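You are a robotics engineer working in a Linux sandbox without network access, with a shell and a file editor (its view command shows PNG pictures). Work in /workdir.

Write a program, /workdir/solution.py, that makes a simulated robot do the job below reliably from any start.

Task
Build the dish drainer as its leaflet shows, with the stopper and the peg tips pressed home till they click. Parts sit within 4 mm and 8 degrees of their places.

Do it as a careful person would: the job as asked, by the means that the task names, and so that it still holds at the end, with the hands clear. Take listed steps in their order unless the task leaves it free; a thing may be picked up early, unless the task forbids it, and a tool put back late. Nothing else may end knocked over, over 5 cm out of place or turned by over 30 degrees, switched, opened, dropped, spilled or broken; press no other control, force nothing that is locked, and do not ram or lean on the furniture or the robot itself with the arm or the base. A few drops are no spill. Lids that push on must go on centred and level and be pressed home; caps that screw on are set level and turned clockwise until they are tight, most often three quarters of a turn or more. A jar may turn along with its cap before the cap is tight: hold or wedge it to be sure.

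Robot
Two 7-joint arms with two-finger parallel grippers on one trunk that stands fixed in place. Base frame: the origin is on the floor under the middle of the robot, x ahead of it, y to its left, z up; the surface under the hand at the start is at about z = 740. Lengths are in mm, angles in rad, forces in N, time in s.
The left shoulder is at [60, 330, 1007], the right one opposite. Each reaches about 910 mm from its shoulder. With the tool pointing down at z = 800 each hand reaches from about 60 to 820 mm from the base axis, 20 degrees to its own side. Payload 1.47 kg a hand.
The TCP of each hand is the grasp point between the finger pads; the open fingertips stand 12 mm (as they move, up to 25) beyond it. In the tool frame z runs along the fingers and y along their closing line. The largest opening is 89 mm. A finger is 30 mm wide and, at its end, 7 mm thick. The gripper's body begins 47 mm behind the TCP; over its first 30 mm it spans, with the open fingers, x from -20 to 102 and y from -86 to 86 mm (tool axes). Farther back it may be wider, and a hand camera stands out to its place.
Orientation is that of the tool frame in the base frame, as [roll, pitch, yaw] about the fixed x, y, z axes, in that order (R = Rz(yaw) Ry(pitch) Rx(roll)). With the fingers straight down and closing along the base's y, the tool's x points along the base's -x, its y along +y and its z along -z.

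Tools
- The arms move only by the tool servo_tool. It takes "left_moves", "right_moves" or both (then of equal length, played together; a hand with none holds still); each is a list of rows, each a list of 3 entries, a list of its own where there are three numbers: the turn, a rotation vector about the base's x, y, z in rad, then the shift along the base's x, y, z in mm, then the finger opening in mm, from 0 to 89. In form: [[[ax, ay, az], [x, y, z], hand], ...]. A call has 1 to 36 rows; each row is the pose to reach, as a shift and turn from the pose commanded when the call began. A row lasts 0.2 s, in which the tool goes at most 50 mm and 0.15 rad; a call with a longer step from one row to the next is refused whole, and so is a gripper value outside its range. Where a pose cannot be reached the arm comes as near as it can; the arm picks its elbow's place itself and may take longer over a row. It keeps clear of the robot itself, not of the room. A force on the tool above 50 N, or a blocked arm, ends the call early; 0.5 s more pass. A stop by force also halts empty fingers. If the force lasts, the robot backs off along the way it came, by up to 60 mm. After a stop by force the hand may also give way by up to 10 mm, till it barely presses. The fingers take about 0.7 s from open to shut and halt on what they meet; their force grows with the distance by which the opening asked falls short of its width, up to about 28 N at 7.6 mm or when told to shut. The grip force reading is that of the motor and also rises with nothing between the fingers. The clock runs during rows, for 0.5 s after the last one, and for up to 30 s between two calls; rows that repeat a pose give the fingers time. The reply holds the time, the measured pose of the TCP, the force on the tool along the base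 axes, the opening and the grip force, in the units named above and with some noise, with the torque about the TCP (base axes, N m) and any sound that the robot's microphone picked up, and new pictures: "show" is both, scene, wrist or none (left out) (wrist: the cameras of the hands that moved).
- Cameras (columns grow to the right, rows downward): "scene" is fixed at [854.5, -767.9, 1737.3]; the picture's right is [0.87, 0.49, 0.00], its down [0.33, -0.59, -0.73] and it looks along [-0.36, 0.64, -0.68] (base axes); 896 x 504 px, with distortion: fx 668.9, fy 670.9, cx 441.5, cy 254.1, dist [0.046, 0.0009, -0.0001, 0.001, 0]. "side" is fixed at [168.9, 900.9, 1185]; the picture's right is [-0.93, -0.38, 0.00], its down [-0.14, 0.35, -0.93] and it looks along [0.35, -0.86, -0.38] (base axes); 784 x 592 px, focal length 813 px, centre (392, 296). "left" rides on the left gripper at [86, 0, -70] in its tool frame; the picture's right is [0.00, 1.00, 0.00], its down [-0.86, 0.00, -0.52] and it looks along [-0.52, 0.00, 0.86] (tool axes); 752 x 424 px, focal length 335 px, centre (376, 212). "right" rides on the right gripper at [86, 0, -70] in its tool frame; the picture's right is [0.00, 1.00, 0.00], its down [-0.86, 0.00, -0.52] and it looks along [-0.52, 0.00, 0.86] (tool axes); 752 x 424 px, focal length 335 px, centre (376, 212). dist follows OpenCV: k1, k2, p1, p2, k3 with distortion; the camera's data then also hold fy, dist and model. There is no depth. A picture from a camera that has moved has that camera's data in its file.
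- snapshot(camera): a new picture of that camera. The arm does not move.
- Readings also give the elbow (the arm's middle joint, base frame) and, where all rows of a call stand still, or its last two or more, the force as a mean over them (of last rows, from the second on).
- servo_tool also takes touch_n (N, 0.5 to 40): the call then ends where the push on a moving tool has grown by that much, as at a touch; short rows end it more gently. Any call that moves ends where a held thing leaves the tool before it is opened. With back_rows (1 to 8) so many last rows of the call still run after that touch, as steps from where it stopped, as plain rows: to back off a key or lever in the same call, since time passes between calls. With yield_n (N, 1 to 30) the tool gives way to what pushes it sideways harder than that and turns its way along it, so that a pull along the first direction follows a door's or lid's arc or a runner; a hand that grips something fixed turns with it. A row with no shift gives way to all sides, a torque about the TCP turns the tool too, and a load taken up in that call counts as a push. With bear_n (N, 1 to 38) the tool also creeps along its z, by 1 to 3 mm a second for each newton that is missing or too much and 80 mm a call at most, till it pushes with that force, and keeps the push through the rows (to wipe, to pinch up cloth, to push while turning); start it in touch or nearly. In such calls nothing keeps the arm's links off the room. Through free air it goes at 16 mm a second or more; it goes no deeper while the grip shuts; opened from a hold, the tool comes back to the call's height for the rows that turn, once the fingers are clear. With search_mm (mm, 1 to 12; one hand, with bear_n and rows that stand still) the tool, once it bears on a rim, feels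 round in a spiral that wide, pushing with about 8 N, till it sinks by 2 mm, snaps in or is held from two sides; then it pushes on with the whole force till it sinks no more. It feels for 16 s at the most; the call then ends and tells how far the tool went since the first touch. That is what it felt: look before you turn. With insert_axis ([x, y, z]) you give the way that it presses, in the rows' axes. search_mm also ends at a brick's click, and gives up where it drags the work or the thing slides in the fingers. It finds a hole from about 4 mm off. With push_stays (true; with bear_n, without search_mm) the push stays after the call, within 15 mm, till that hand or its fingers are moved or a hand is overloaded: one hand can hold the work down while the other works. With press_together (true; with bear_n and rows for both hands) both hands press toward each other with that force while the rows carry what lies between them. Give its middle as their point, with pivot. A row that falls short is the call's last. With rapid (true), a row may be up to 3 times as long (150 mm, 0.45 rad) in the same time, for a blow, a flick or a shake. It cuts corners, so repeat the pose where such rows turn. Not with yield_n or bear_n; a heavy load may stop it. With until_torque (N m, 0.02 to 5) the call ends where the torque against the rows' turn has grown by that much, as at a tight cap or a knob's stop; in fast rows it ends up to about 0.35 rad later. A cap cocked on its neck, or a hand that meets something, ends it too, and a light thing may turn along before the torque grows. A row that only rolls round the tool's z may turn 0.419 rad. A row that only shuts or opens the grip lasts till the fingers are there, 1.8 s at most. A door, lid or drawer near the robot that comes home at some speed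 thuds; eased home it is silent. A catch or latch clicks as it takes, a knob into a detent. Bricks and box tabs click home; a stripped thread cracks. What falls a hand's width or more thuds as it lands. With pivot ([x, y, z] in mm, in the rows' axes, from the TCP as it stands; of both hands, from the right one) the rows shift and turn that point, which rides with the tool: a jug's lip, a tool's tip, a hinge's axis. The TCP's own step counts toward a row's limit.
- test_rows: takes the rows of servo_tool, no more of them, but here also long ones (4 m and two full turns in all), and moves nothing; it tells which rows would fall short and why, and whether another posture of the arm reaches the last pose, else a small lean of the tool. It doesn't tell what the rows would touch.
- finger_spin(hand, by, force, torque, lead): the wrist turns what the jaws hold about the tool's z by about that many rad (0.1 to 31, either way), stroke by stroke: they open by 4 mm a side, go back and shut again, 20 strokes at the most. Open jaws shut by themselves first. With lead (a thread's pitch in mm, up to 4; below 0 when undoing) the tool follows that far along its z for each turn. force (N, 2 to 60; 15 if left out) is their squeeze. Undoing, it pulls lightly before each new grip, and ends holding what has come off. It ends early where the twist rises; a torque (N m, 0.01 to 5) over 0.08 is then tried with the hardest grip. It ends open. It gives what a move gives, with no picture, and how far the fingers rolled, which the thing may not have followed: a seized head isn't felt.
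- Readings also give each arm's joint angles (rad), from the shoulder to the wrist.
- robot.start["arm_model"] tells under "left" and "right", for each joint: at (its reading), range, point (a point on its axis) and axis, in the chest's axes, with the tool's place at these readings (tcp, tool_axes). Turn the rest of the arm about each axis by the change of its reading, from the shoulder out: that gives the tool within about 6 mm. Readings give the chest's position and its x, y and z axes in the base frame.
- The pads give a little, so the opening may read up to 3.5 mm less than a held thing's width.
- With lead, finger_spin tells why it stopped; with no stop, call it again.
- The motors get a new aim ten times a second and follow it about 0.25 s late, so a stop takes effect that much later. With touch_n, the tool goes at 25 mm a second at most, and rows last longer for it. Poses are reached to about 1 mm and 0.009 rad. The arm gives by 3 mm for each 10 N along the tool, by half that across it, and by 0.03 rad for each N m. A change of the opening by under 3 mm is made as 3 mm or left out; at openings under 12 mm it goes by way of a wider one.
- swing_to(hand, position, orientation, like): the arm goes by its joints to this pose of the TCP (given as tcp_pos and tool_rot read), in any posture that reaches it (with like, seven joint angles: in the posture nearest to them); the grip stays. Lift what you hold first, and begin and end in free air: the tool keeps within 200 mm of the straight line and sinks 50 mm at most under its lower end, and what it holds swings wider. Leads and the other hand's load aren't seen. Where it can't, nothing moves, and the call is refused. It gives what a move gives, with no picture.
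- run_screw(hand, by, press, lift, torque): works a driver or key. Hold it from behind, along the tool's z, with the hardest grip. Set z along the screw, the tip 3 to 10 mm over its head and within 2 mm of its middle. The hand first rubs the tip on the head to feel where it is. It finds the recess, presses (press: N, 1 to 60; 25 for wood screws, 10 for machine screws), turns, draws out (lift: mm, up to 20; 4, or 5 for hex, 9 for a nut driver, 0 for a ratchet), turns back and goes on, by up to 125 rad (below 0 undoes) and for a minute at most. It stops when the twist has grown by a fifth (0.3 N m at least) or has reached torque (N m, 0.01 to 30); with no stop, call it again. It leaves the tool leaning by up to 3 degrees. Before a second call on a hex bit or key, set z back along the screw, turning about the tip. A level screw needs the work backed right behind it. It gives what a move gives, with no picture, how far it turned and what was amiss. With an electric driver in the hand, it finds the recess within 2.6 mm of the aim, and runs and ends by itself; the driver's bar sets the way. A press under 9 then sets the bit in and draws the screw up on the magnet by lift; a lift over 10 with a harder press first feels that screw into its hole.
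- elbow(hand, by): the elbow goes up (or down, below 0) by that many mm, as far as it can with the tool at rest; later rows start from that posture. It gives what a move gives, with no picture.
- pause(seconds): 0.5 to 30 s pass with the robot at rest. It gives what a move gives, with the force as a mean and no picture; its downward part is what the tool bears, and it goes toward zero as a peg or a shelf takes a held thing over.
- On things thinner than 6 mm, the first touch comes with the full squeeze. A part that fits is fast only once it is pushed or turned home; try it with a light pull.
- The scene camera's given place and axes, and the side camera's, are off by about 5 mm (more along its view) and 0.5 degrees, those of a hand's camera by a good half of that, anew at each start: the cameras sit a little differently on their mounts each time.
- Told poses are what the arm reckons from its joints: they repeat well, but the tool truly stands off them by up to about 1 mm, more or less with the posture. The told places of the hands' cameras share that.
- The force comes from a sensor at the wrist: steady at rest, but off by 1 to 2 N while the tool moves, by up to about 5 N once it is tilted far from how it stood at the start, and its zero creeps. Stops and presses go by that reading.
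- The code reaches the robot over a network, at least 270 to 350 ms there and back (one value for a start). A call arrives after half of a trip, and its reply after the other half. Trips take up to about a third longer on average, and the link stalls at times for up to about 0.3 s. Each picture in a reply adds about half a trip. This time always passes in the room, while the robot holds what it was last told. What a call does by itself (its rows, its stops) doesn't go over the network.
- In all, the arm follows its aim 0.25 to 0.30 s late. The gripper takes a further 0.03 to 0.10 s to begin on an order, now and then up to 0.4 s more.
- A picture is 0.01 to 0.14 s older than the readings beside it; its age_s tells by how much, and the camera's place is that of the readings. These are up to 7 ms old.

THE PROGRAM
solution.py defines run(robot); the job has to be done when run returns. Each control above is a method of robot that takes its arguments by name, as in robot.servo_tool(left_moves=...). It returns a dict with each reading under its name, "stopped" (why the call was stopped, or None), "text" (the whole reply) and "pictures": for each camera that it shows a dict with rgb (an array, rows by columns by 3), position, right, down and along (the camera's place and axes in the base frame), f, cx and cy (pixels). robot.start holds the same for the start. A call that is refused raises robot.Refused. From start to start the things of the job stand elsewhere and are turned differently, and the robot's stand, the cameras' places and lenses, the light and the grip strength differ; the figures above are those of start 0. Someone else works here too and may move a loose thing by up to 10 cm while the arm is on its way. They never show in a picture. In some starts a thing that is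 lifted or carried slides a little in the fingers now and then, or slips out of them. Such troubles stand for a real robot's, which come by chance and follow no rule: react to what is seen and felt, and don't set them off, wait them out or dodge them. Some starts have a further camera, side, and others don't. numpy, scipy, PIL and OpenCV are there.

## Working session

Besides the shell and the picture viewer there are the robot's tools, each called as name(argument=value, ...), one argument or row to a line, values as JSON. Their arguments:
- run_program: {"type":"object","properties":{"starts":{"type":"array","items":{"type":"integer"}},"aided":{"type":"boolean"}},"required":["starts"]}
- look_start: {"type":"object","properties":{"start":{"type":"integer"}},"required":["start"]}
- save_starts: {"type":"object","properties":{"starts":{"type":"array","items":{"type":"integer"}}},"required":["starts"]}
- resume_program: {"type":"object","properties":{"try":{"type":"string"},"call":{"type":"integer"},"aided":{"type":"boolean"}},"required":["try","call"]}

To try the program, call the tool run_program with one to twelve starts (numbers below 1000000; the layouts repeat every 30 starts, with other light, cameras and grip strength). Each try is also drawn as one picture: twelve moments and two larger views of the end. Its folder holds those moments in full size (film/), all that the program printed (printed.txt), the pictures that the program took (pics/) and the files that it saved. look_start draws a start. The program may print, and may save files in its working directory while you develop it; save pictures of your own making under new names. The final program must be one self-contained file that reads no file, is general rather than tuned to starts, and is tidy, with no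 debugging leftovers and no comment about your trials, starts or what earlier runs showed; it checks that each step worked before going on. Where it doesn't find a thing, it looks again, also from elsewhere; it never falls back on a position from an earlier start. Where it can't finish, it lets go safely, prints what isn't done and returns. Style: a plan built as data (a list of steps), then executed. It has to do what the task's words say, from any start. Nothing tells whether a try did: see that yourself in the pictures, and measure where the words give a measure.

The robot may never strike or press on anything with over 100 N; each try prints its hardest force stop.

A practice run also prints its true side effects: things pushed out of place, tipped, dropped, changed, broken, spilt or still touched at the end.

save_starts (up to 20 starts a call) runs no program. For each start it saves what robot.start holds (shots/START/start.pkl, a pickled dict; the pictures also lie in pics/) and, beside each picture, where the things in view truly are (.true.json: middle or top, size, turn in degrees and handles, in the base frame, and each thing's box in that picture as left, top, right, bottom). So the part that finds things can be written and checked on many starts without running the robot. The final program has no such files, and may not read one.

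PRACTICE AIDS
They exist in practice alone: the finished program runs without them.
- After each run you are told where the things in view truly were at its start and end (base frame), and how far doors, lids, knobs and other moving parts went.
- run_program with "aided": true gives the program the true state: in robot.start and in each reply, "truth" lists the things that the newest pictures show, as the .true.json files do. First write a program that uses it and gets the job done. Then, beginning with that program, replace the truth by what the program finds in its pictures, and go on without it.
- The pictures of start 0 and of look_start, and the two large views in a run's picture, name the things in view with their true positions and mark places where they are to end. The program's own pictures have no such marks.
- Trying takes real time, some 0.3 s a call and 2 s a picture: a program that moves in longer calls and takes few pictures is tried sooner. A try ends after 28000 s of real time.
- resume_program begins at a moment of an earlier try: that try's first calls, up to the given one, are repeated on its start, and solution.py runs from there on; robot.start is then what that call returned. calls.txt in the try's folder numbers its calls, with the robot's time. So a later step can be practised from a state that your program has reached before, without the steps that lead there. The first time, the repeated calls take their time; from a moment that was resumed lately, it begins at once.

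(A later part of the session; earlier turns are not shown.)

```bash
cd /workdir; cat src/30_vision.py src/60_room.py
```

```text
# ---------------------------------------------------------------- vision

COLOURS = {"light": (1 / 3, 1 / 3, 1 / 3), "teal": (-1, 0.55, 0.45), "red": (0.8, -0.5, -0.3), "wood": (0.7, 0.3, -1)}
PIXEL_ERROR = 1.0


def look_up(image, uv, how=cv2.INTER_LINEAR):
    uv = (uv - 0.5).astype(np.float32)
    return cv2.remap(image, uv[..., 0], uv[..., 1], how, borderMode=cv2.BORDER_REPLICATE)


class Camera:
    def __init__(self, T, f, centre):
        self.T, self.f, self.centre = T, f, np.asarray(centre, float)

    def project(self, points):
        """Pixels and depths of points."""
        q = (points - self.T[:3, 3]) @ self.T[:3, :3]
        return self.centre + self.f * q[..., :2] / np.maximum(q[..., 2:], 1.0), q[..., 2]

    def slopes(self, points):
        """How the pixels change as the points move: n x 2 x 3."""
        uv, depth = self.project(points)
        R = self.T[:3, :3]
        return (self.f * R.T[None, :2] - (uv - self.centre)[..., None] * R[:, 2]) / depth[:, None, None]

    def trace(self, edge, T, step=3.0):
        """Points along an edge as it is seen from here, and their outward normals in the picture."""
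        eye, found = self.T[:3, 3], []
        pieces = [apply(T, p) for p in edge.pieces]
        if edge.style in ("rim", "line") and unit(eye - pieces[0].mean(axis=0)) @ T[:3, :3] @ edge.facing < 0.25:
            return np.zeros((0, 3)), np.zeros((0, 2))
        pixels = [self.project(p)[0].astype(np.float32) for p in pieces]
        for k, (points, uv) in enumerate(zip(pieces, pixels)):
            order = cv2.convexHull(uv, returnPoints=False)[:, 0] if edge.style == "outline" else np.arange(len(uv))[::-1]
            if edge.style in ("outline", "rim"):
                order = np.r_[order, order[0]]
            points, uv = points[order], uv[order]
            depth = np.maximum(self.project(points)[1], 1.0)
            run = np.r_[0, np.cumsum(np.linalg.norm(np.diff(uv, axis=0), axis=1))]
            n = int(np.clip(run[-1] / step, 8, 240))
            at = (np.arange(n) + 0.5) * run[-1] / n
            i = np.clip(np.searchsorted(run, at) - 1, 0, len(run) - 2)
            t = (at - run[i]) / np.maximum(run[i + 1] - run[i], 1e-9)
            t = t * depth[i] / (t * depth[i] + (1 - t) * depth[i + 1])
            X = points[i] + (points[i + 1] - points[i]) * t[:, None]
            normals = unit(uv[i + 1] - uv[i])[:, ::-1] * (1, -1)
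            if edge.style == "wire":
                out = unit(np.cross(points[i + 1] - points[i], X - eye)) * edge.radius
                out *= np.sign(((self.project(X + out)[0] - self.project(X)[0]) * normals).sum(axis=1))[:, None]
                X, normals = np.vstack([X + out, X - out]), np.vstack([normals, -normals])
            for other in pixels[:k] + pixels[k + 1:]:
                hull = cv2.convexHull(other)
                keep = np.array([cv2.pointPolygonTest(hull, (u, v), True) < -1 for u, v in self.project(X)[0]], bool)
                X, normals = X[keep], normals[keep]
            found.append((X, normals))
        return np.vstack([f[0] for f in found]), np.vstack([f[1] for f in found])


class View(Camera):
    """A hand camera's picture. Its place follows the hand's calibration."""

    def __init__(self, hand, picture):
        self.hand, self.tool = hand, hand.T
        self.f, self.centre = picture["f"], np.array([picture["cx"], picture["cy"]])
        self.blinds = [b.moved(hand.T) for b in finger_boxes(hand.opening) + body_boxes(hand.opening)[:1]] + hand.other.boxes()
        rgb = np.asarray(picture["rgb"], np.float32)[..., :3]
        self.size = np.array(rgb.shape[1::-1])
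        few = rgb[::4, ::4].reshape(-1, 3)
        grey = few[(np.ptp(few, axis=1) < 0.25 * few.max(axis=1)) & (few.max(axis=1) < 245) & (few.min(axis=1) > 40)]
        self.rgb = rgb * (grey.mean() / grey.mean(axis=0)) if len(grey) > 500 else rgb
        self.cache, self.open = {}, np.ones(rgb.shape[:2], np.float32)

    @property
    def T(self):
        return self.tool @ self.hand.mount

    def ignoring(self, things):
        """This view with the edges of known things blotted out, and the leaflet's drawings dimmed."""
        view = copy.copy(self)
        view.cache, view.open = {}, self.open.copy()
        for thing in sorted(things, key=lambda thing: thing.kind is not LEAFLET):
            if thing.kind is LEAFLET:
                uv, depth = self.project(apply(thing.T, printed(product(range(-210, 211, 30), range(0, 301, 30)))))
                if (depth > 20).any():
                    cv2.fillConvexPoly(view.open, cv2.convexHull(np.int32(uv[depth > 20])), 0.5)
            for _, X, _, _ in self.samples(thing.kind, thing.T, []):
                for u, v in self.project(X)[0]:
                    cv2.circle(view.open, (int(u), int(v)), 2, 0.0, -1)
        return view

    def channel(self, colour):
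        """The picture in one colour, and the slope per pixel at which an edge begins to count."""
        if colour not in self.cache:
            image = cv2.GaussianBlur(self.rgb @ np.float32(COLOURS[colour]), (0, 0), 0.7)
            grain = np.median(np.abs(image[::3, 2:] - image[::3, :-2])) / 2
            self.cache[colour] = image, max(2.5, 5 * float(grain))
        return self.cache[colour]

    def gradient(self, colour, blur, uv):
        """The direction in which a colour grows at these pixels: of length 1 at a clear edge, shorter elsewhere."""
        if (colour, blur) not in self.cache:
            image, least = self.channel(colour)
            dy, dx = np.gradient(cv2.GaussianBlur(image, (0, 0), blur))
            scale = np.sqrt(dx ** 2 + dy ** 2 + (2.5 * least / blur) ** 2)
            self.cache[colour, blur] = np.uint8(np.dstack([dx, dy]) * (self.open / scale)[..., None] * 127 + 128.5)
        return (np.float32(look_up(self.cache[colour, blur], uv)) - 128) / 127

    @cached_property
    def ridges(self):
        """How much each pixel looks like the middle of a thin white line, from 0 to 1."""
        image, least = self.channel("light")
        image = cv2.GaussianBlur(image, (0, 0), 1.0)
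        steps = [np.rint(far * way).astype(int) for way in circle(1, 0, n=16)[:8, :2] for far in (4, 6)]
        rise = np.max([image - np.maximum(np.roll(image, step, (0, 1)), np.roll(image, -step, (0, 1))) for step in steps], axis=0)
        rise = np.maximum(rise, 0) / (4 * least)
        white = cv2.blur(np.ptp(self.rgb, axis=-1), (3, 3)) < 0.22 * image
        return np.float32(white * cv2.erode(self.open, np.ones((3, 3))) * rise ** 2 / (1 + rise ** 2))

    def sees(self, points, hiding=()):
        uv, depth = self.project(points)
        seen = (depth > 20) & (uv > 4).all(axis=-1) & (uv < self.size - 4).all(axis=-1)
        if seen.any():
            eye, low, high = self.T[:3, 3], uv[seen].min(axis=0), uv[seen].max(axis=0)
            for box in list(hiding) + self.blinds:
                middle, far = self.project(box.T[:3, 3])
                size = norm(box.half) + 2
                spread = 2.5 * self.f * size / max(far - size, 1e-3)
                if (middle + spread > low).all() and (middle - spread < high).all():
                    seen[seen] = ~box.hides(eye, points[seen], 0.7)
        return seen

    def samples(self, kind, T, hiding):
        """The visible edge points of a thing: (looks, points, normals, trust) for each sort of edge."""
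        sorts = {}
        for edge in kind.edges:
            X, normals = self.trace(edge, T)
            sorts.setdefault((edge.looks, edge.sunk), []).append((X, normals, np.full(len(X), edge.trust)))
        found = []
        for (looks, sunk), parts in sorts.items():
            X, normals, trust = (np.concatenate(p) for p in zip(*parts))
            seen = self.sees(X, hiding + [b.moved(T) for b in kind.solids if sunk])
            if seen.any():
                found.append((looks, X[seen], normals[seen], trust[seen]))
        return found

    def nearest_edges(self, looks, points, normals, reach):
        """For each point, how far out along its normal the picture has an edge, and how clear that is (0 to 1)."""
        offsets = np.arange(-reach - 1, reach + 1.1, 0.5)
        lines = self.project(points)[0][:, None] + normals[:, None] * offsets[:, None]
        along = (normals[:, ::-1] * (1, -1))[:, None]
        slope = 0
        for colour, sign in looks:
            image, least = self.channel(colour)
            profile = sum(look_up(image, lines + k * along, cv2.INTER_CUBIC) for k in (-1, 0, 1)) / 3
            slope = np.maximum(slope, sign * (profile[:, :-2] - profile[:, 2:]) / least)
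        left, mid, right, offsets = slope[:, :-2], slope[:, 1:-1], slope[:, 2:], offsets[2:-2]
        peaks = np.where((mid >= left) & (mid > right), mid, 0) * look_up(self.open, lines[:, 2:-2])
        best = np.arange(len(points)), (peaks * np.exp(-(offsets / reach) ** 2)).argmax(axis=1)
        fine = 0.25 * (left[best] - right[best]) / np.minimum(left[best] - 2 * mid[best] + right[best], -1e-6)
        return offsets[best[1]] + np.clip(fine, -0.3, 0.3), peaks[best] ** 2 / (1 + peaks[best] ** 2)


@dataclass
class Fit:
    """support is the share of the model's edges that the pictures bear out, ends that of the edges that run across them."""
    T: np.ndarray
    support: float = 0.0
    ends: float = 0.0
    count: int = 0

    def merit(self):
        return self.support * self.count / (self.count + 20)

    def gain(self):
        """A measure that favours the pose which explains the most."""
        return self.count * (self.support - 0.35)

    def proves(self, kind, leniency=1.0):
        return self.count >= 10 and self.support * leniency >= kind.proof

    def is_sure(self):
        return self.count >= 20 and self.support >= 0.58

    def disproves(self, kind, leniency=1.0):
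        return self.count >= 20 and self.support * leniency < kind.proof


def motion_slopes(slopes, points, frame):
    """How pixels change with a twist of the points in a frame: n x 2 x 6."""
    g = slopes @ frame[:3, :3]
    return np.concatenate([g, np.cross(apply(inverse(frame), points)[:, None], g)], axis=-1)


def rough_twist(kind, T, views, sigma, frame, hiding):
    """The twist, among many drawn within sigma, that lays the model best on the pictures' edges."""
    sets = []
    for view in views:
        for looks, X, normals, trust in view.samples(kind, T, hiding):
            few = slice(None, None, 1 + len(X) // 150)
            X, normals = X[few], normals[few]
            sets.append((view, looks, view.project(X)[0], motion_slopes(view.slopes(X), X, frame), normals, trust[few]))
    best, random = np.zeros(6), np.random.default_rng(0)
    total = sum(s[5].sum() for s in sets)
    for spread, blur, count in ((1.2, 2.5, 1500), (0.5, 2.5, 400), (0.3, 1.2, 400), (0.12, 1.2, 300)) if sets else ():
        tries = np.vstack([best, best + spread * sigma * random.standard_normal((count, 6))])
        score = -0.006 * ((tries / sigma) ** 2).sum(axis=1)
        for view, looks, uv, J, normals, trust in sets:
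            pixels = np.float32(uv) + (np.float32(tries) @ np.float32(J).reshape(-1, 6).T).reshape(len(tries), -1, 2)
            match = 0
            for colour, sign in looks:
                growth = view.gradient(colour, blur, pixels) * np.float32(-sign * normals)
                match = np.maximum(match, growth[..., 0] + growth[..., 1])
            score += match ** 2 @ trust / total
        best = tries[score.argmax()]
    return best


def fit(kind, T, views, sigma, frame=None, hiding=(), mount_sigma=None):
    """Refine a pose on the pictures' edges; sigma is the doubt about it, as a twist in frame.

    With mount_sigma the camera's place on the hand is refined along with it.
    """
    frame, hiding = T if frame is None else frame, list(hiding)
    hand, mount = views[0].hand, views[0].hand.mount
    doubt = np.maximum(np.r_[sigma, 0.3, np.zeros(6) if mount_sigma is None else mount_sigma], 1e-5)
    x = np.zeros(13)
    if mount_sigma is None:
        x[:6] = rough_twist(kind, T, views, doubt[:6], frame, hiding)
    for reach in (4.0, 3.0, 2.0, 2.0) if mount_sigma is None else (12.0, 9.0, 6.0, 4.0, 3.0, 2.0, 2.0):
        now, rows = frame @ twist(x[:6]) @ inverse(frame) @ T, []
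        for view in views:
            for looks, X, normals, trust in view.samples(kind, now, hiding):
                offset, clear = view.nearest_edges(looks, X, normals, reach)
                slopes = normals[:, None] @ view.slopes(X)
                J = np.c_[motion_slopes(slopes, X, frame @ twist(x[:6]))[:, 0], np.ones(len(X)),
                          -motion_slopes(slopes, X, view.T)[:, 0]]
                rows.append((J, offset - x[6], clear, trust, normals[:, 1] ** 4))
        if not rows:
            return Fit(T)
        J, miss, clear, trust, across = (np.concatenate(r) for r in zip(*rows))
        change = np.zeros(13)
        for scale in np.linspace(reach, max(reach / 4, 0.6), 5):
            weight = trust * clear / (1 + ((miss - J @ change) / scale) ** 2) ** 2 / PIXEL_ERROR ** 2
            change = np.linalg.solve(J.T @ (J * weight[:, None]) + np.diag(doubt ** -2), J.T @ (weight * miss) - x / doubt ** 2)
        x += change
        if mount_sigma is not None:
            hand.mount = mount @ twist(x[7:])
    borne = trust * clear * np.exp(-((miss - J @ change) / 1.5) ** 2)
    return Fit(frame @ twist(x[:6]) @ inverse(frame) @ T, borne.sum() / trust.sum(), borne @ across / (trust @ across + 1e-9), len(miss))


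class Survey:
    """Pictures laid onto level planes over a part of the table, to search them for things."""

    def __init__(self, views, low, high, cell=2.5):
        self.views, self.cell = views, cell
        self.xs, self.ys = np.arange(low[0], high[0], cell), np.arange(low[1], high[1], cell)
        self.shape = tuple(fft.next_fast_len(len(a) + int(230 / cell)) for a in (self.xs, self.ys))
        self.planes, self.spectra = {}, {}

    def plane(self, z):
        """For each view, the homography from cells at height z to pixels, and the cells that it sees."""
        if z not in self.planes:
            X = np.stack(np.broadcast_arrays(self.xs[::3, None], self.ys[::3], z), -1)
            cells = np.array([[0, self.cell, self.xs[0]], [self.cell, 0, self.ys[0]], [0, 0, z], [0, 0, 1]])
            self.planes[z] = []
            for view in self.views:
                lens = np.array([[view.f, 0, view.centre[0] - 0.5], [0, view.f, view.centre[1] - 0.5], [0, 0, 1]])
                self.planes[z].append((view, lens @ inverse(view.T)[:3] @ cells, view.sees(X)))
        return self.planes[z]

    def spectrum(self, colour, z):
        """The spectrum of the edge directions at height z, as complex numbers."""
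        if (colour, z) not in self.spectra:
            total, count, size = 0, 0, (len(self.ys), len(self.xs))
            for view, homography, seen in self.plane(z):
                image, least = view.channel(colour)
                if colour in ("teal", "red"):
                    image = np.maximum(image - 0.35 * view.channel("light")[0], 0) * 2
                dx, dy = np.gradient(cv2.GaussianBlur(self.laid(cv2.GaussianBlur(image, (0, 0), 1.0), homography), (0, 0), 0.8))
                seen = cv2.resize(np.float32(seen), size) > 0.99
                total = total + seen * self.laid(view.open, homography) * (dx + 1j * dy) / np.sqrt(dx ** 2 + dy ** 2 + (2 * least) ** 2)
                count = count + seen
            self.spectra[colour, z] = fft.fft2(np.complex64(total / np.maximum(count, 1)), self.shape)
        return self.spectra[colour, z]

    def wires(self, wire, known):
        """The likeliest poses of a bent white wire that may lie any way, best first. known lists the boxes of other things."""
        zs, size, volume = TABLE_Z + self.cell * np.arange(1, 56), (len(self.ys), len(self.xs)), []
        for z in zs:
            seen = [(cv2.resize(np.float32(seen), size) > 0.99, self.laid(view.ridges, homography)) for view, homography, seen in self.plane(z)]
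            volume.append(sum(a * b for a, b in seen) / np.maximum(sum(a for a, _ in seen), 3))
        volume, origin = np.dstack(volume), np.array([self.xs[0], self.ys[0], zs[0]])
        peaks = np.argwhere((volume > 0.3) & (volume >= ndimage.maximum_filter(volume, 3)))
        points = origin + self.cell * peaks[np.argsort(-volume[tuple(peaks.T)])]
        points = points[np.min([box.distance(points) for box in known], axis=0) > 1.5][:400]
        if len(points) < 3:
            return []
        found = np.random.default_rng(0).choice(points, (400000, 3))
        found = found[((sides(found) > 30) & (sides(found) < 120)).all(axis=1)][:8000]
        model = np.array(list(product(wire, repeat=3)))
        match = model[KDTree(sides(model)).query(sides(found), 4)[1].ravel()]
        found = found.repeat(4, axis=0)
        rotations = triads(found) @ triads(match).transpose(0, 2, 1)
        places = found.mean(axis=1) - (rotations @ match.mean(axis=1)[..., None])[..., 0]
        traces = wire @ rotations.transpose(0, 2, 1) + places[:, None]
        scores = ndimage.map_coordinates(ndimage.maximum_filter(volume, 2) ** 2, ((traces - origin) / self.cell).T, order=1).mean(axis=0)
        poses = []
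        while len(poses) < 8 and scores.max(initial=0) > 0.03:
            best = scores.argmax()
            poses.append(pose(places[best], rotations[best]))
            scores[np.linalg.norm(traces[:, [0, -1]].mean(axis=1) - traces[best, [0, -1]].mean(axis=0), axis=1) < 10] = 0
        return poses

    def laid(self, image, homography):
        return cv2.warpPerspective(image, homography, (len(self.ys), len(self.xs)),
                                   flags=cv2.INTER_LINEAR | cv2.WARP_INVERSE_MAP, borderMode=cv2.BORDER_REPLICATE)

    def search(self, kind, rest=np.eye(4), yaws=None):
        """Yields the likeliest poses of a thing that rests on the table like that, with their scores, best first."""
        above = Camera(shift(z=600) @ FINGERS_DOWN, 600.0, (0, 0))
        layers = {}
        for edge in kind.edges:
            X, normals = above.trace(edge, rest, step=2.0)
            if edge.sunk or not len(X):
                continue
            colour, sign = edge.looks[0]
            for (x, y, z), (u, v) in zip(X, normals):
                darker = sign * (u - 1j * v)
                mark = (x + 1j * y + 1.2 * darker, -darker / math.sqrt(len(X)))
                layers.setdefault((colour, TABLE_Z + 10 * round(z / 10)), []).append(mark)
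        layers = {key: np.array(marks).T for key, marks in layers.items()}
        weight = sum(np.abs(marks[1]).sum() for marks in layers.values())
        size = max(np.abs(marks[0]).max() for marks in layers.values())
        standing = lean_of(rest) < 0.1
        if yaws is None:
            span = 2 * math.pi / (max(kind.folds, 1) if standing else 1)
            yaws = [0.0] if standing and not kind.folds else np.arange(0, span, min(2 * self.cell / size, 0.3))
        best = np.zeros((len(self.xs), len(self.ys)), np.float32)
        best_yaw = np.zeros_like(best)
        for yaw in yaws:
            product = 0
            for key, marks in layers.items():
                where, normals = marks * np.exp(1j * yaw)
                stencil = np.zeros(self.shape, np.complex64)
                np.add.at(stencil, (np.rint(where.real / self.cell).astype(int), np.rint(where.imag / self.cell).astype(int)), normals)
                product = product + self.spectrum(*key) * fft.fft2(stencil).conj()
            score = fft.ifft2(product).real[:best.shape[0], :best.shape[1]] / weight
            best_yaw[score > best] = yaw
            best = np.maximum(best, score)
        while best.max() > 0.15:
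            i, j = np.unravel_index(best.argmax(), best.shape)
            yield best[i, j], upright(self.xs[i], self.ys[j], TABLE_Z, float(best_yaw[i, j])) @ rest
            best[np.hypot(self.xs[:, None] - self.xs[i], self.ys - self.ys[j]) < max(16, min(size / 2, 25))] = 0


# ---------------------------------------------------------------- what stands where, and the ways between

WORK_AREA = (170, -540), (970, 570)
STOCK = [(RAIL, 2), (HOLDER, 1), (HOOP_RACK, 1), (PEG_BLOCK, 1), (STOPPER, 1), (TIP, 3)]


def doubt(across, height=0.3, lean=0.0, yaw=0.0):
    """The doubt about a standing thing's pose, from mm and degrees."""
    return np.array([across, across, height, lean * DEG, lean * DEG, yaw * DEG])


def level(T):
    """The pose stood upright."""
    return upright(*T[:3, 3], yaw_of(T))


class Room:
    """The things that are known, the hands' poses that went badly, and the berths: where loose parts stood on the table."""

    def __init__(self):
        self.things, self.shunned, self.berths = [], [], []

    def boxes(self, *without):
        return [box for thing in self.things if thing not in without for box in thing.boxes()]

    def cloud(self, *without):
        return np.vstack([apply(thing.T, thing.kind.skin) for thing in self.things if thing not in without])

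    def obstacles(self, hand, load):
        return np.vstack([self.cloud(load)] + [box.skin(25) for box in hand.other.boxes()])

    def all(self, kind):
        return [thing for thing in self.things if thing.kind is kind]

    def is_vacant(self, kind, T, *without, give=1.5):
        points = apply(T, kind.skin[::1 + len(kind.skin) // 400])
        return kind.bottom(T) > TABLE_Z - 1 - give and all(box.distance(points).min() > -give for box in self.boxes(*without))

    def refresh(self, thing, views, sigma, frame=None):
        """Measure a thing anew about where it was, and give the fit."""
        sigma = sigma * (1, 1, 1, 1, 1, bool(thing.kind.folds) or frame is not None)
        found = fit(thing.kind, thing.T, views, sigma, frame, self.boxes(thing))
        if found.proves(thing.kind):
            thing.T = found.T
        return found

    def carried_by(self, host):
        return [thing for thing in self.things if thing.host is host]

    def sightings(self, kind, survey, yaws, without, leniency):
        """Yields the poses at which the survey shows a thing of this kind that is not known yet, the clearest first."""
        sigma, hiding = doubt(3, yaw=2 if kind.folds else 0), self.boxes(*without)
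        likely = (T for _, T in islice(survey.search(kind, yaws=yaws), 80) if self.is_vacant(kind, T, *without))
        for _ in range(4):
            fits = [fit(kind, T, survey.views, sigma, hiding=hiding) for T in islice(likely, 6)]
            for found in sorted(fits, key=Fit.merit, reverse=True):
                if found.proves(kind, leniency) and self.is_vacant(kind, found.T, *without):
                    yield found.T

    def locate(self, thing, survey, yaws=None, leniency=1.0):
        """Find a thing in a survey; a rack counts only if its parts are seen in it. Tells whether it was found."""
        kind, parts = thing.kind, self.carried_by(thing)

        def fullness(T):
            hiding = [box.moved(T) for box in kind.solids]
            return np.mean([fit(part.kind, T @ part.local, survey.views, doubt(1, lean=1), hiding=hiding).support for part in parts])

        for T in self.sightings(kind, survey, yaws, [thing] + parts, leniency):
            if kind in RACKED and parts:
                score, T = max(((fullness(T @ half), T @ half) for half in kind.turns()), key=lambda pair: pair[0])
                if score < 0.3:
                    continue
            thing.T = T
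            return True
        return False

    def settle(self, thing, views, guesses, spread):
        """The best fit of a part that may lie any way, from guesses that are off by about spread."""
        kind, hiding = thing.kind, self.boxes(thing)
        sigma = np.r_[np.ones(3), np.full(3, 2 / kind.size) * (1, 1, bool(kind.folds))]
        for share, keep in ((1, 6), (0.6, 3), (0.25, 1)):
            fits = [fit(kind, T, views, share * spread * sigma, T @ kind.middle, hiding) for T in guesses]
            fits = sorted((f for f in fits if self.is_vacant(kind, f.T, thing, *self.all(LEAFLET), give=1 + spread)),
                          key=Fit.gain, reverse=True)[:keep]
            guesses = [f.T for f in fits]
        return fits[0] if fits else Fit(thing.T)

    def hunches(self, kind, views, middle):
        """Yields lists of poses at which the views may show a fallen part, the lowest attitudes first."""
        if kind is HOOP:
            yield Survey(views, middle[:2] - 330, middle[:2] + 330).wires(hoop_wire(17, 6), self.boxes())
        rests = kind.rests()
        searches = [(views, rests[:3] + [pose()])]
        searches += [([view], [raised(rest, lift) for rest in rests]) for lift in (0, 30) for view in views[:2] if kind is not HOOP]
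        for group, poses in searches:
            survey = Survey(group, middle[:2] - 250, middle[:2] + 250)
            hints = [hint for T in poses for hint in islice(survey.search(kind, T), 3) if self.is_vacant(kind, hint[1], give=7)]
            yield [T for _, T in sorted(hints, key=lambda hint: -hint[0])[:16]]

    def discover(self, thing, views, middle):
        """The best fit that the views give of a part that may lie anywhere about a point."""
        best = self.settle(thing, views, [thing.T], 5)
        for guesses in self.hunches(thing.kind, views, middle):
            if best.merit() > 0.6:
                break
            best = max(best, self.settle(thing, views, guesses, 5), key=Fit.gain)
            print("   tier", len(guesses), xyy(best.T @ thing.kind.middle), round(best.support, 2), best.count)  #D
        return best

    def revise(self, views, middle):
        """Bring what stands around a point up to date."""
        survey = Survey(views, middle[:2] - 330, middle[:2] + 330)
        for thing in self.things:
            if not thing.host and thing.stands() and norm(thing.T[:3, 3] - middle) < 250:
                if self.refresh(thing, views, doubt(1.5, yaw=0.7)).disproves(thing.kind):
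                    self.locate(thing, survey, yaw_of(thing.T) + np.arange(-35, 35) * DEG if thing.kind.folds == 1 else None)

    def spot(self, kind, survey, yaws=None, leniency=1.0):
        """Add one more thing of a kind, if the survey shows it."""
        thing = Thing(kind, pose())
        family = [thing] + [Thing(k, local, thing) for k, local in RACKED.get(kind, ())]
        self.things += family
        if self.locate(thing, survey, yaws, leniency):
            self.berths += [thing.T[:3, 3]] if kind.grasps else []
            return thing
        del self.things[-len(family):]
        return None

    def strain(self, hand, tool, lift):
        """What it costs the arm to be at this pose and to rise from it."""
        (far, near), (far_up, near_up) = hand.reach(tool), hand.reach(raised(tool, lift))
        ease, spin = min(far, near, far_up, near_up), abs(hand.spin(tool))
        if ease < -3 or min(far, near) < 0 or spin > 130 * DEG:
            return math.inf
        shunned = sum(5 for other, T in self.shunned if other is hand and norm(untwist(inverse(T) @ tool) / (40, 40, 40, .5, .5, .5)) < 1)
        across = max(0, -hand.side * tool[1, 3] - 60) / 100
        return (spin / 1.3) ** 2 + max(0, 40 - ease) / 15 + max(0, -hand.reach(raised(tool, lift + 90))[0]) / 30 + across + shunned

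    def route(self, hand, start, target, opening, load=None, held=None):
        """Waypoints from start to target, up, across and down, as low as is safe. load is held at that pose in the tool."""
        cloud, boxes = self.obstacles(hand, load), [box.moved(held) for box in load.kind.solids] if load else []

        def free(start, way, least):
            ease = min(0, *hand.reach(start)) - 3
            return all(min(hand.reach(T)) >= ease and hand.clearance(T, opening, cloud, boxes) >= least
                       for leg in hand.poses(way, 20 if least >= 10 else 7, start) for T in leg)

        def climb(T, height):
            least = min(10, hand.clearance(T, opening, cloud, boxes) - 1.5)
            for aside in [np.zeros(3), *circle(40, 0, n=8), *circle(90, 0, n=8)]:
                low = shift(*aside) @ T
                way = [low, hand.within_reach(raised(low, height - T[2, 3]))]
                if free(T, way, least) and hand.clearance(way[1], opening, cloud, boxes) >= 20:
                    return way
            return None

        base = max(max(T[2, 3], T[2, 3] + TABLE_Z + 60 - lowest(boxes + finger_boxes(opening), T)) for T in (start, target))
        for height in base + np.arange(0, 260, 25):
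            up, down = climb(start, height), climb(target, height)
            for pull in (0, 80, 160, -80) if up and down else ():
                middle = hand.poses([down[1]], 5, up[1])[0]
                across = [shift(x=-pull) @ middle[len(middle) // 2], down[1]] if pull else [down[1]]
                if free(up[1], across, 20):
                    way = [start] + up + across + [down[0], target]
                    return [b for a, b in zip(way, way[1:]) if not np.allclose(a, b, atol=1e-3)]
        raise Stuck(f"there is no free way for the {hand.name} hand")
```

```bash
cd /workdir; cat ed.py build.sh ev.sh lf.sh t26.py t14.py t17.py; ls runs | tail -20
```

```text
def sub(f,a,b,n=1):
    f='/workdir/src/'+f if '/' not in f else f
    s=open(f).read(); assert a in s,(f,a); open(f,'w').write(s.replace(a,b,n))
def cut(f,a,b,new):
    f='/workdir/src/'+f if '/' not in f else f
    s=open(f).read(); i=s.index(a); j=s.index(b,i) if b else len(s); open(f,'w').write(s[:i]+new+s[j:])
#!/bin/bash
cd /workdir
if [ "$1" = final ]; then cat src/[0-8]*.py | grep -v '  #D$' > solution.py; else cat src/[0-8]*.py debug_tail.py > solution.py; fi
if [ -n "$2" ]; then cat $2 >> solution.py; fi
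python3 -c "import solution" && wc -l solution.py
#!/bin/bash
# events of tries, terse
for d in /workdir/runs/$1; do echo "== ${d##*/}"; grep -v '^ *File\|^ *~\|^ *\^\|^    [a-z]\| fit \|probe\|touch at\|gripped\|found \|mount\|pressed\|tier\|rests\|audit\|usual\|heard: snap\|^$\|  tray \|inspected' $d/out.txt | sed 's/  */ /g; s/ \(on\|in\) \(its\|the\) .*//; s/would fall short: row [0-9, ]*(row [0-9]*://; s/(1 is at the shoulder); short.*//; s/TROUBLE dropped//; s/afresh.*/af/; s/STOP: stopped in row [0-9]* ([a-z ]*)://; s/; the commanded.*//; s/; short by.*//; s/^\([a-z][a-z]\)[a-z]* \([0-9]\)$/\1\2/' | cut -c1-${2:-100} | tr '\n' '|' | cut -c1-${3:-3500}; echo; done
#!/bin/bash
# lf.sh run 'from' lines : log with the single fits only
f=$(ls -d /workdir/runs/$1 | tail -1)/out.txt
grep -v '^ *File\|^ *~\|^    [a-z]' $f | grep -v 'fit .* \(measure_afresh\|measure_odd\|settle\|sightings\|recognise\|fullness\|<\)' | grep -A$3 -m1 "$2" | sed 's/  */ /g; s/<.*//; s/ e [01]\.[0-9]*//' | cut -c1-${4:-125}
import glob,re,sys
# per step: the sequence of probes, for steps with more than one
for d in sorted(sum((glob.glob('/workdir/runs/'+p) for p in sys.argv[2:]),[])):
    cur=None; seq=[]; out=[]
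    def flush():
        if cur and re.match(sys.argv[1],cur) and (len([s for s in seq if s[0] in 'PFa'])>1 or sys.argv[1]=='stop'): print(d[-11:].replace('_start',':'),cur[:9],' '.join(seq))
    for l in open(d+'/out.txt'):
        if l[0]!=' ' and l.strip(): flush(); cur=l.strip(); seq=[]
        m=re.match(r'\s*probe (\w+) (\S+) \[.*\] \[(.*)\]',l)
        if m: seq.append(('P' if m[1]=='True' else 'F')+m[2]+'('+','.join(m[3].split())+')')
        m=re.match(r'\s*(touch at|pressed to|searched) (\S+)',l)
        if m: seq.append(m[1][0]+m[2])
        if 'afresh ' in l and ' fit ' not in l: seq.append('af')
    flush()
from t11 import *
# t14 run idx,... : draw notes (inspect ones)
ims=[]
for a in sys.argv[1:]:
    d,idx=a.split(':'); R=Run(d)
    if not idx: print(d,[(i,n[0],n[2][0],len(n[2])) for i,n in enumerate(R.notes)]); continue
    for i in idx.split(','):
        name,T,ns,known=R.notes[int(i)]; k=KINDS[name]; c=(T@k.middle)[:3,3]
        for n in ns:
            v=R.view(n); z=v.project(c)[1]
            im=draw(v,[(k,T)],c,min(5,z/335*260/max(k.size*1.4,60)),(290,260),hiding=[b for n_,t in known for b in Thing(KINDS[n_],t).boxes()]); cv2.putText(im,'%s %s %d'%(d[-2:],name,n),(3,14),0,0.5,(0,255,255),1); ims.append(im)
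        ims+=[ims[-1]*0]*(4-len(ns))
if ims: mont(ims,cols=4)
from t13 import *
# t17 run:i,j : plan for the noted pose
for a in sys.argv[1:]:
    d,idx=a.split(':'); R=Run(d)
    for i in idx.split(','):
        name,T,ns,known=R.notes[int(i)]; k=KINDS[name]
        if k.reversible and T[2,2]<0: T=T@k.flip
        room=Room(); room.things=[Thing(KINDS[n],t) for n,t in known]; th=Thing(k,T); room.things.append(th)
        room.berths=[t[:3,3] for n,t in R.things if n in("rail","holder","tip","stopper")]; tray=room.all(TRAY)[0]; step=next(s for s in PLAN if s.kind is k and not any(norm(t.T[:3,3]-(tray.T@s.place)[:3,3])<8 for t in room.all(k)))
        hands=hands_of(R); p=Planner(room,hands,th,tray.T@step.place,step.entry); gs=k.odd_grasps(T)
        gaps=[min(hands[0].clearance(T@g.backed(b),g.opening,p.cloud) for b in (0,20,40,60)) for g in gs]
        print(d,i,name,xyy(T@k.middle),len(gs),'grasps; gaps',np.sort(gaps)[::-1][:6].round(1),*plan(room,hands,th,tray.T@step.place,step.entry),flush=True)
033_start27
033_start28
033_start29
033_start7
034_start7
035_start7
036_start7
037_start7
038_start35
038_start37
038_start50
038_start51
038_start57
038_start58
039_start30
039_start31
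039_start32
039_start33
039_start55
039_start59
```

```bash
cd /workdir; python3 t26.py '.' '038*' '039*' | cut -c1-420
```

```text
038:35 rail 2 on af P-5.0(0.1,-0.1) t-0.0
038:37 hoop 5 in af P-4.9(-0.2,-0.3) t0.8
038:37 divider 2 F-0.5(-0.9,-0.6) af P-5.2(-0.3,0.3) t-0.7
038:50 stopper i F0.3(-0.5,-0.2) af F-2.8(-0.3,0.5) t1.9 p-4.4
038:51 stopper i F-0.7(0.,-0.3) af F-3.2(0.1,0.6) t1.5 p-1.2
038:51 hoop 1 in af P-5.7(-0.,-0.6) t0.3
038:51 hoop 4 in af P-5.2(-0.4,0.2) t-1.3
038:51 cutlery h af F-2.5(0.7,0.4) t7.0 p6.9 p5.5 af F-2.0(-0.1,-0.) t6.6 p-1.8
038:51 divider 1 af P-5.6(-1.1,0.3) t-0.2
039:30 cutlery h F-2.3(0.1,-0.1) t7.2 p7.0 p7.1 af F-2.1(0.9,-0.) t7.0 p6.1 p4.7 af F-2.4(1.1,0.6) t7.4 p6.4 p5.2 af F-1.7(0.6,0.5) F-1.4(0.2,-0.) F-1.7(-0.1,0.2) F-1.6(-1.,-0.9) F-1.9(1.8,-0.2) F-1.6(-0.3,-0.8) F-1.8(0.1,1.4) P-5.0(-1.5,0.5) t-1.3
039:30 divider 1 F-0.7(-0.9,-0.6) af P-5.0(0.,-0.2) t-0.4
039:31 stopper i F-1.7(0.4,-0.) af F-1.3(-0.4,0.4) s-5.4 t-0.7
039:31 rail 1 on F-0.6(1.,0.4) af F0.9(-0.,-0.2) F-0.7(1.1,1.1) F0.9(-1.2,-0.8) F1.2(-1.,-0.2) F-4.2(1.2,0.4) t1.0
039:32 stopper i F-1.6(-0.1,0.4) af F-3.6(0.,0.1) t1.0 p-1.9
039:32 hoop 3 in af P-4.7(0.2,0.5) t1.9
039:32 hoop 4 in af P-5.4(0.4,0.3) t2.3
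039:32 hoop 5 in af P-4.9(0.4,0.2) t0.2
039:32 hoop 6 in af P-4.6(0.1,0.1) t1.0
039:32 divider 2 F-0.6(-0.6,-0.5) af P-4.9(-0.8,0.3) t-0.2
039:33 stopper i F-0.1(-0.2,1.2) af F-0.1(0.7,0.1) s-2.5 t2.4 p-1.7
039:33 rail 1 on F2.0(-0.3,0.3) af F2.3(-0.,0.2) F1.6(-0.1,0.3) F2.0(-0.,-0.4) F1.7(-1.2,0.3) F-0.1(1.9,-0.3) F1.4(-0.2,-0.5) F2.3(-0.,1.) F1.4(-1.,0.8) F1.5(-2.1,-0.6) F0.1(2.1,0.7) F0.1(1.4,-0.6) F1.5(-0.8,-1.2) F1.5(0.,-1.1) F2.4(0.3,1.8) F1.7(-0.3,0.7) af F1.7(-0.5,0.2) F-0.2(0.6,0.6) F1.5(-0.3,-1.) F2.0(-1.6,0.9) F-0.1(1.8,-0.8) F1.5(-0.6,-0.5) F1.7(-0.1,0.9) F1.8(-1.4,0.9) F1.6(-1.1,-1.3) F-0.0(1.8,0.9) F0.7(1.
039:33 cutlery h F-1.3(0.7,-0.5) af P-5.2(0.,0.8) t-0.4
039:55 hoop 6 in af af af P-4.3(0.3,-0.) t0.5
039:55 divider 1 F-1.2(-1.2,-0.3) af P-5.5(-0.6,0.2) t-0.7
039:59 hoop 3 in af P-5.0(-0.2,-0.) t-0.3
039:59 peg 3 in  af af P-5.0(-0.6,0.1) t-1.8
```

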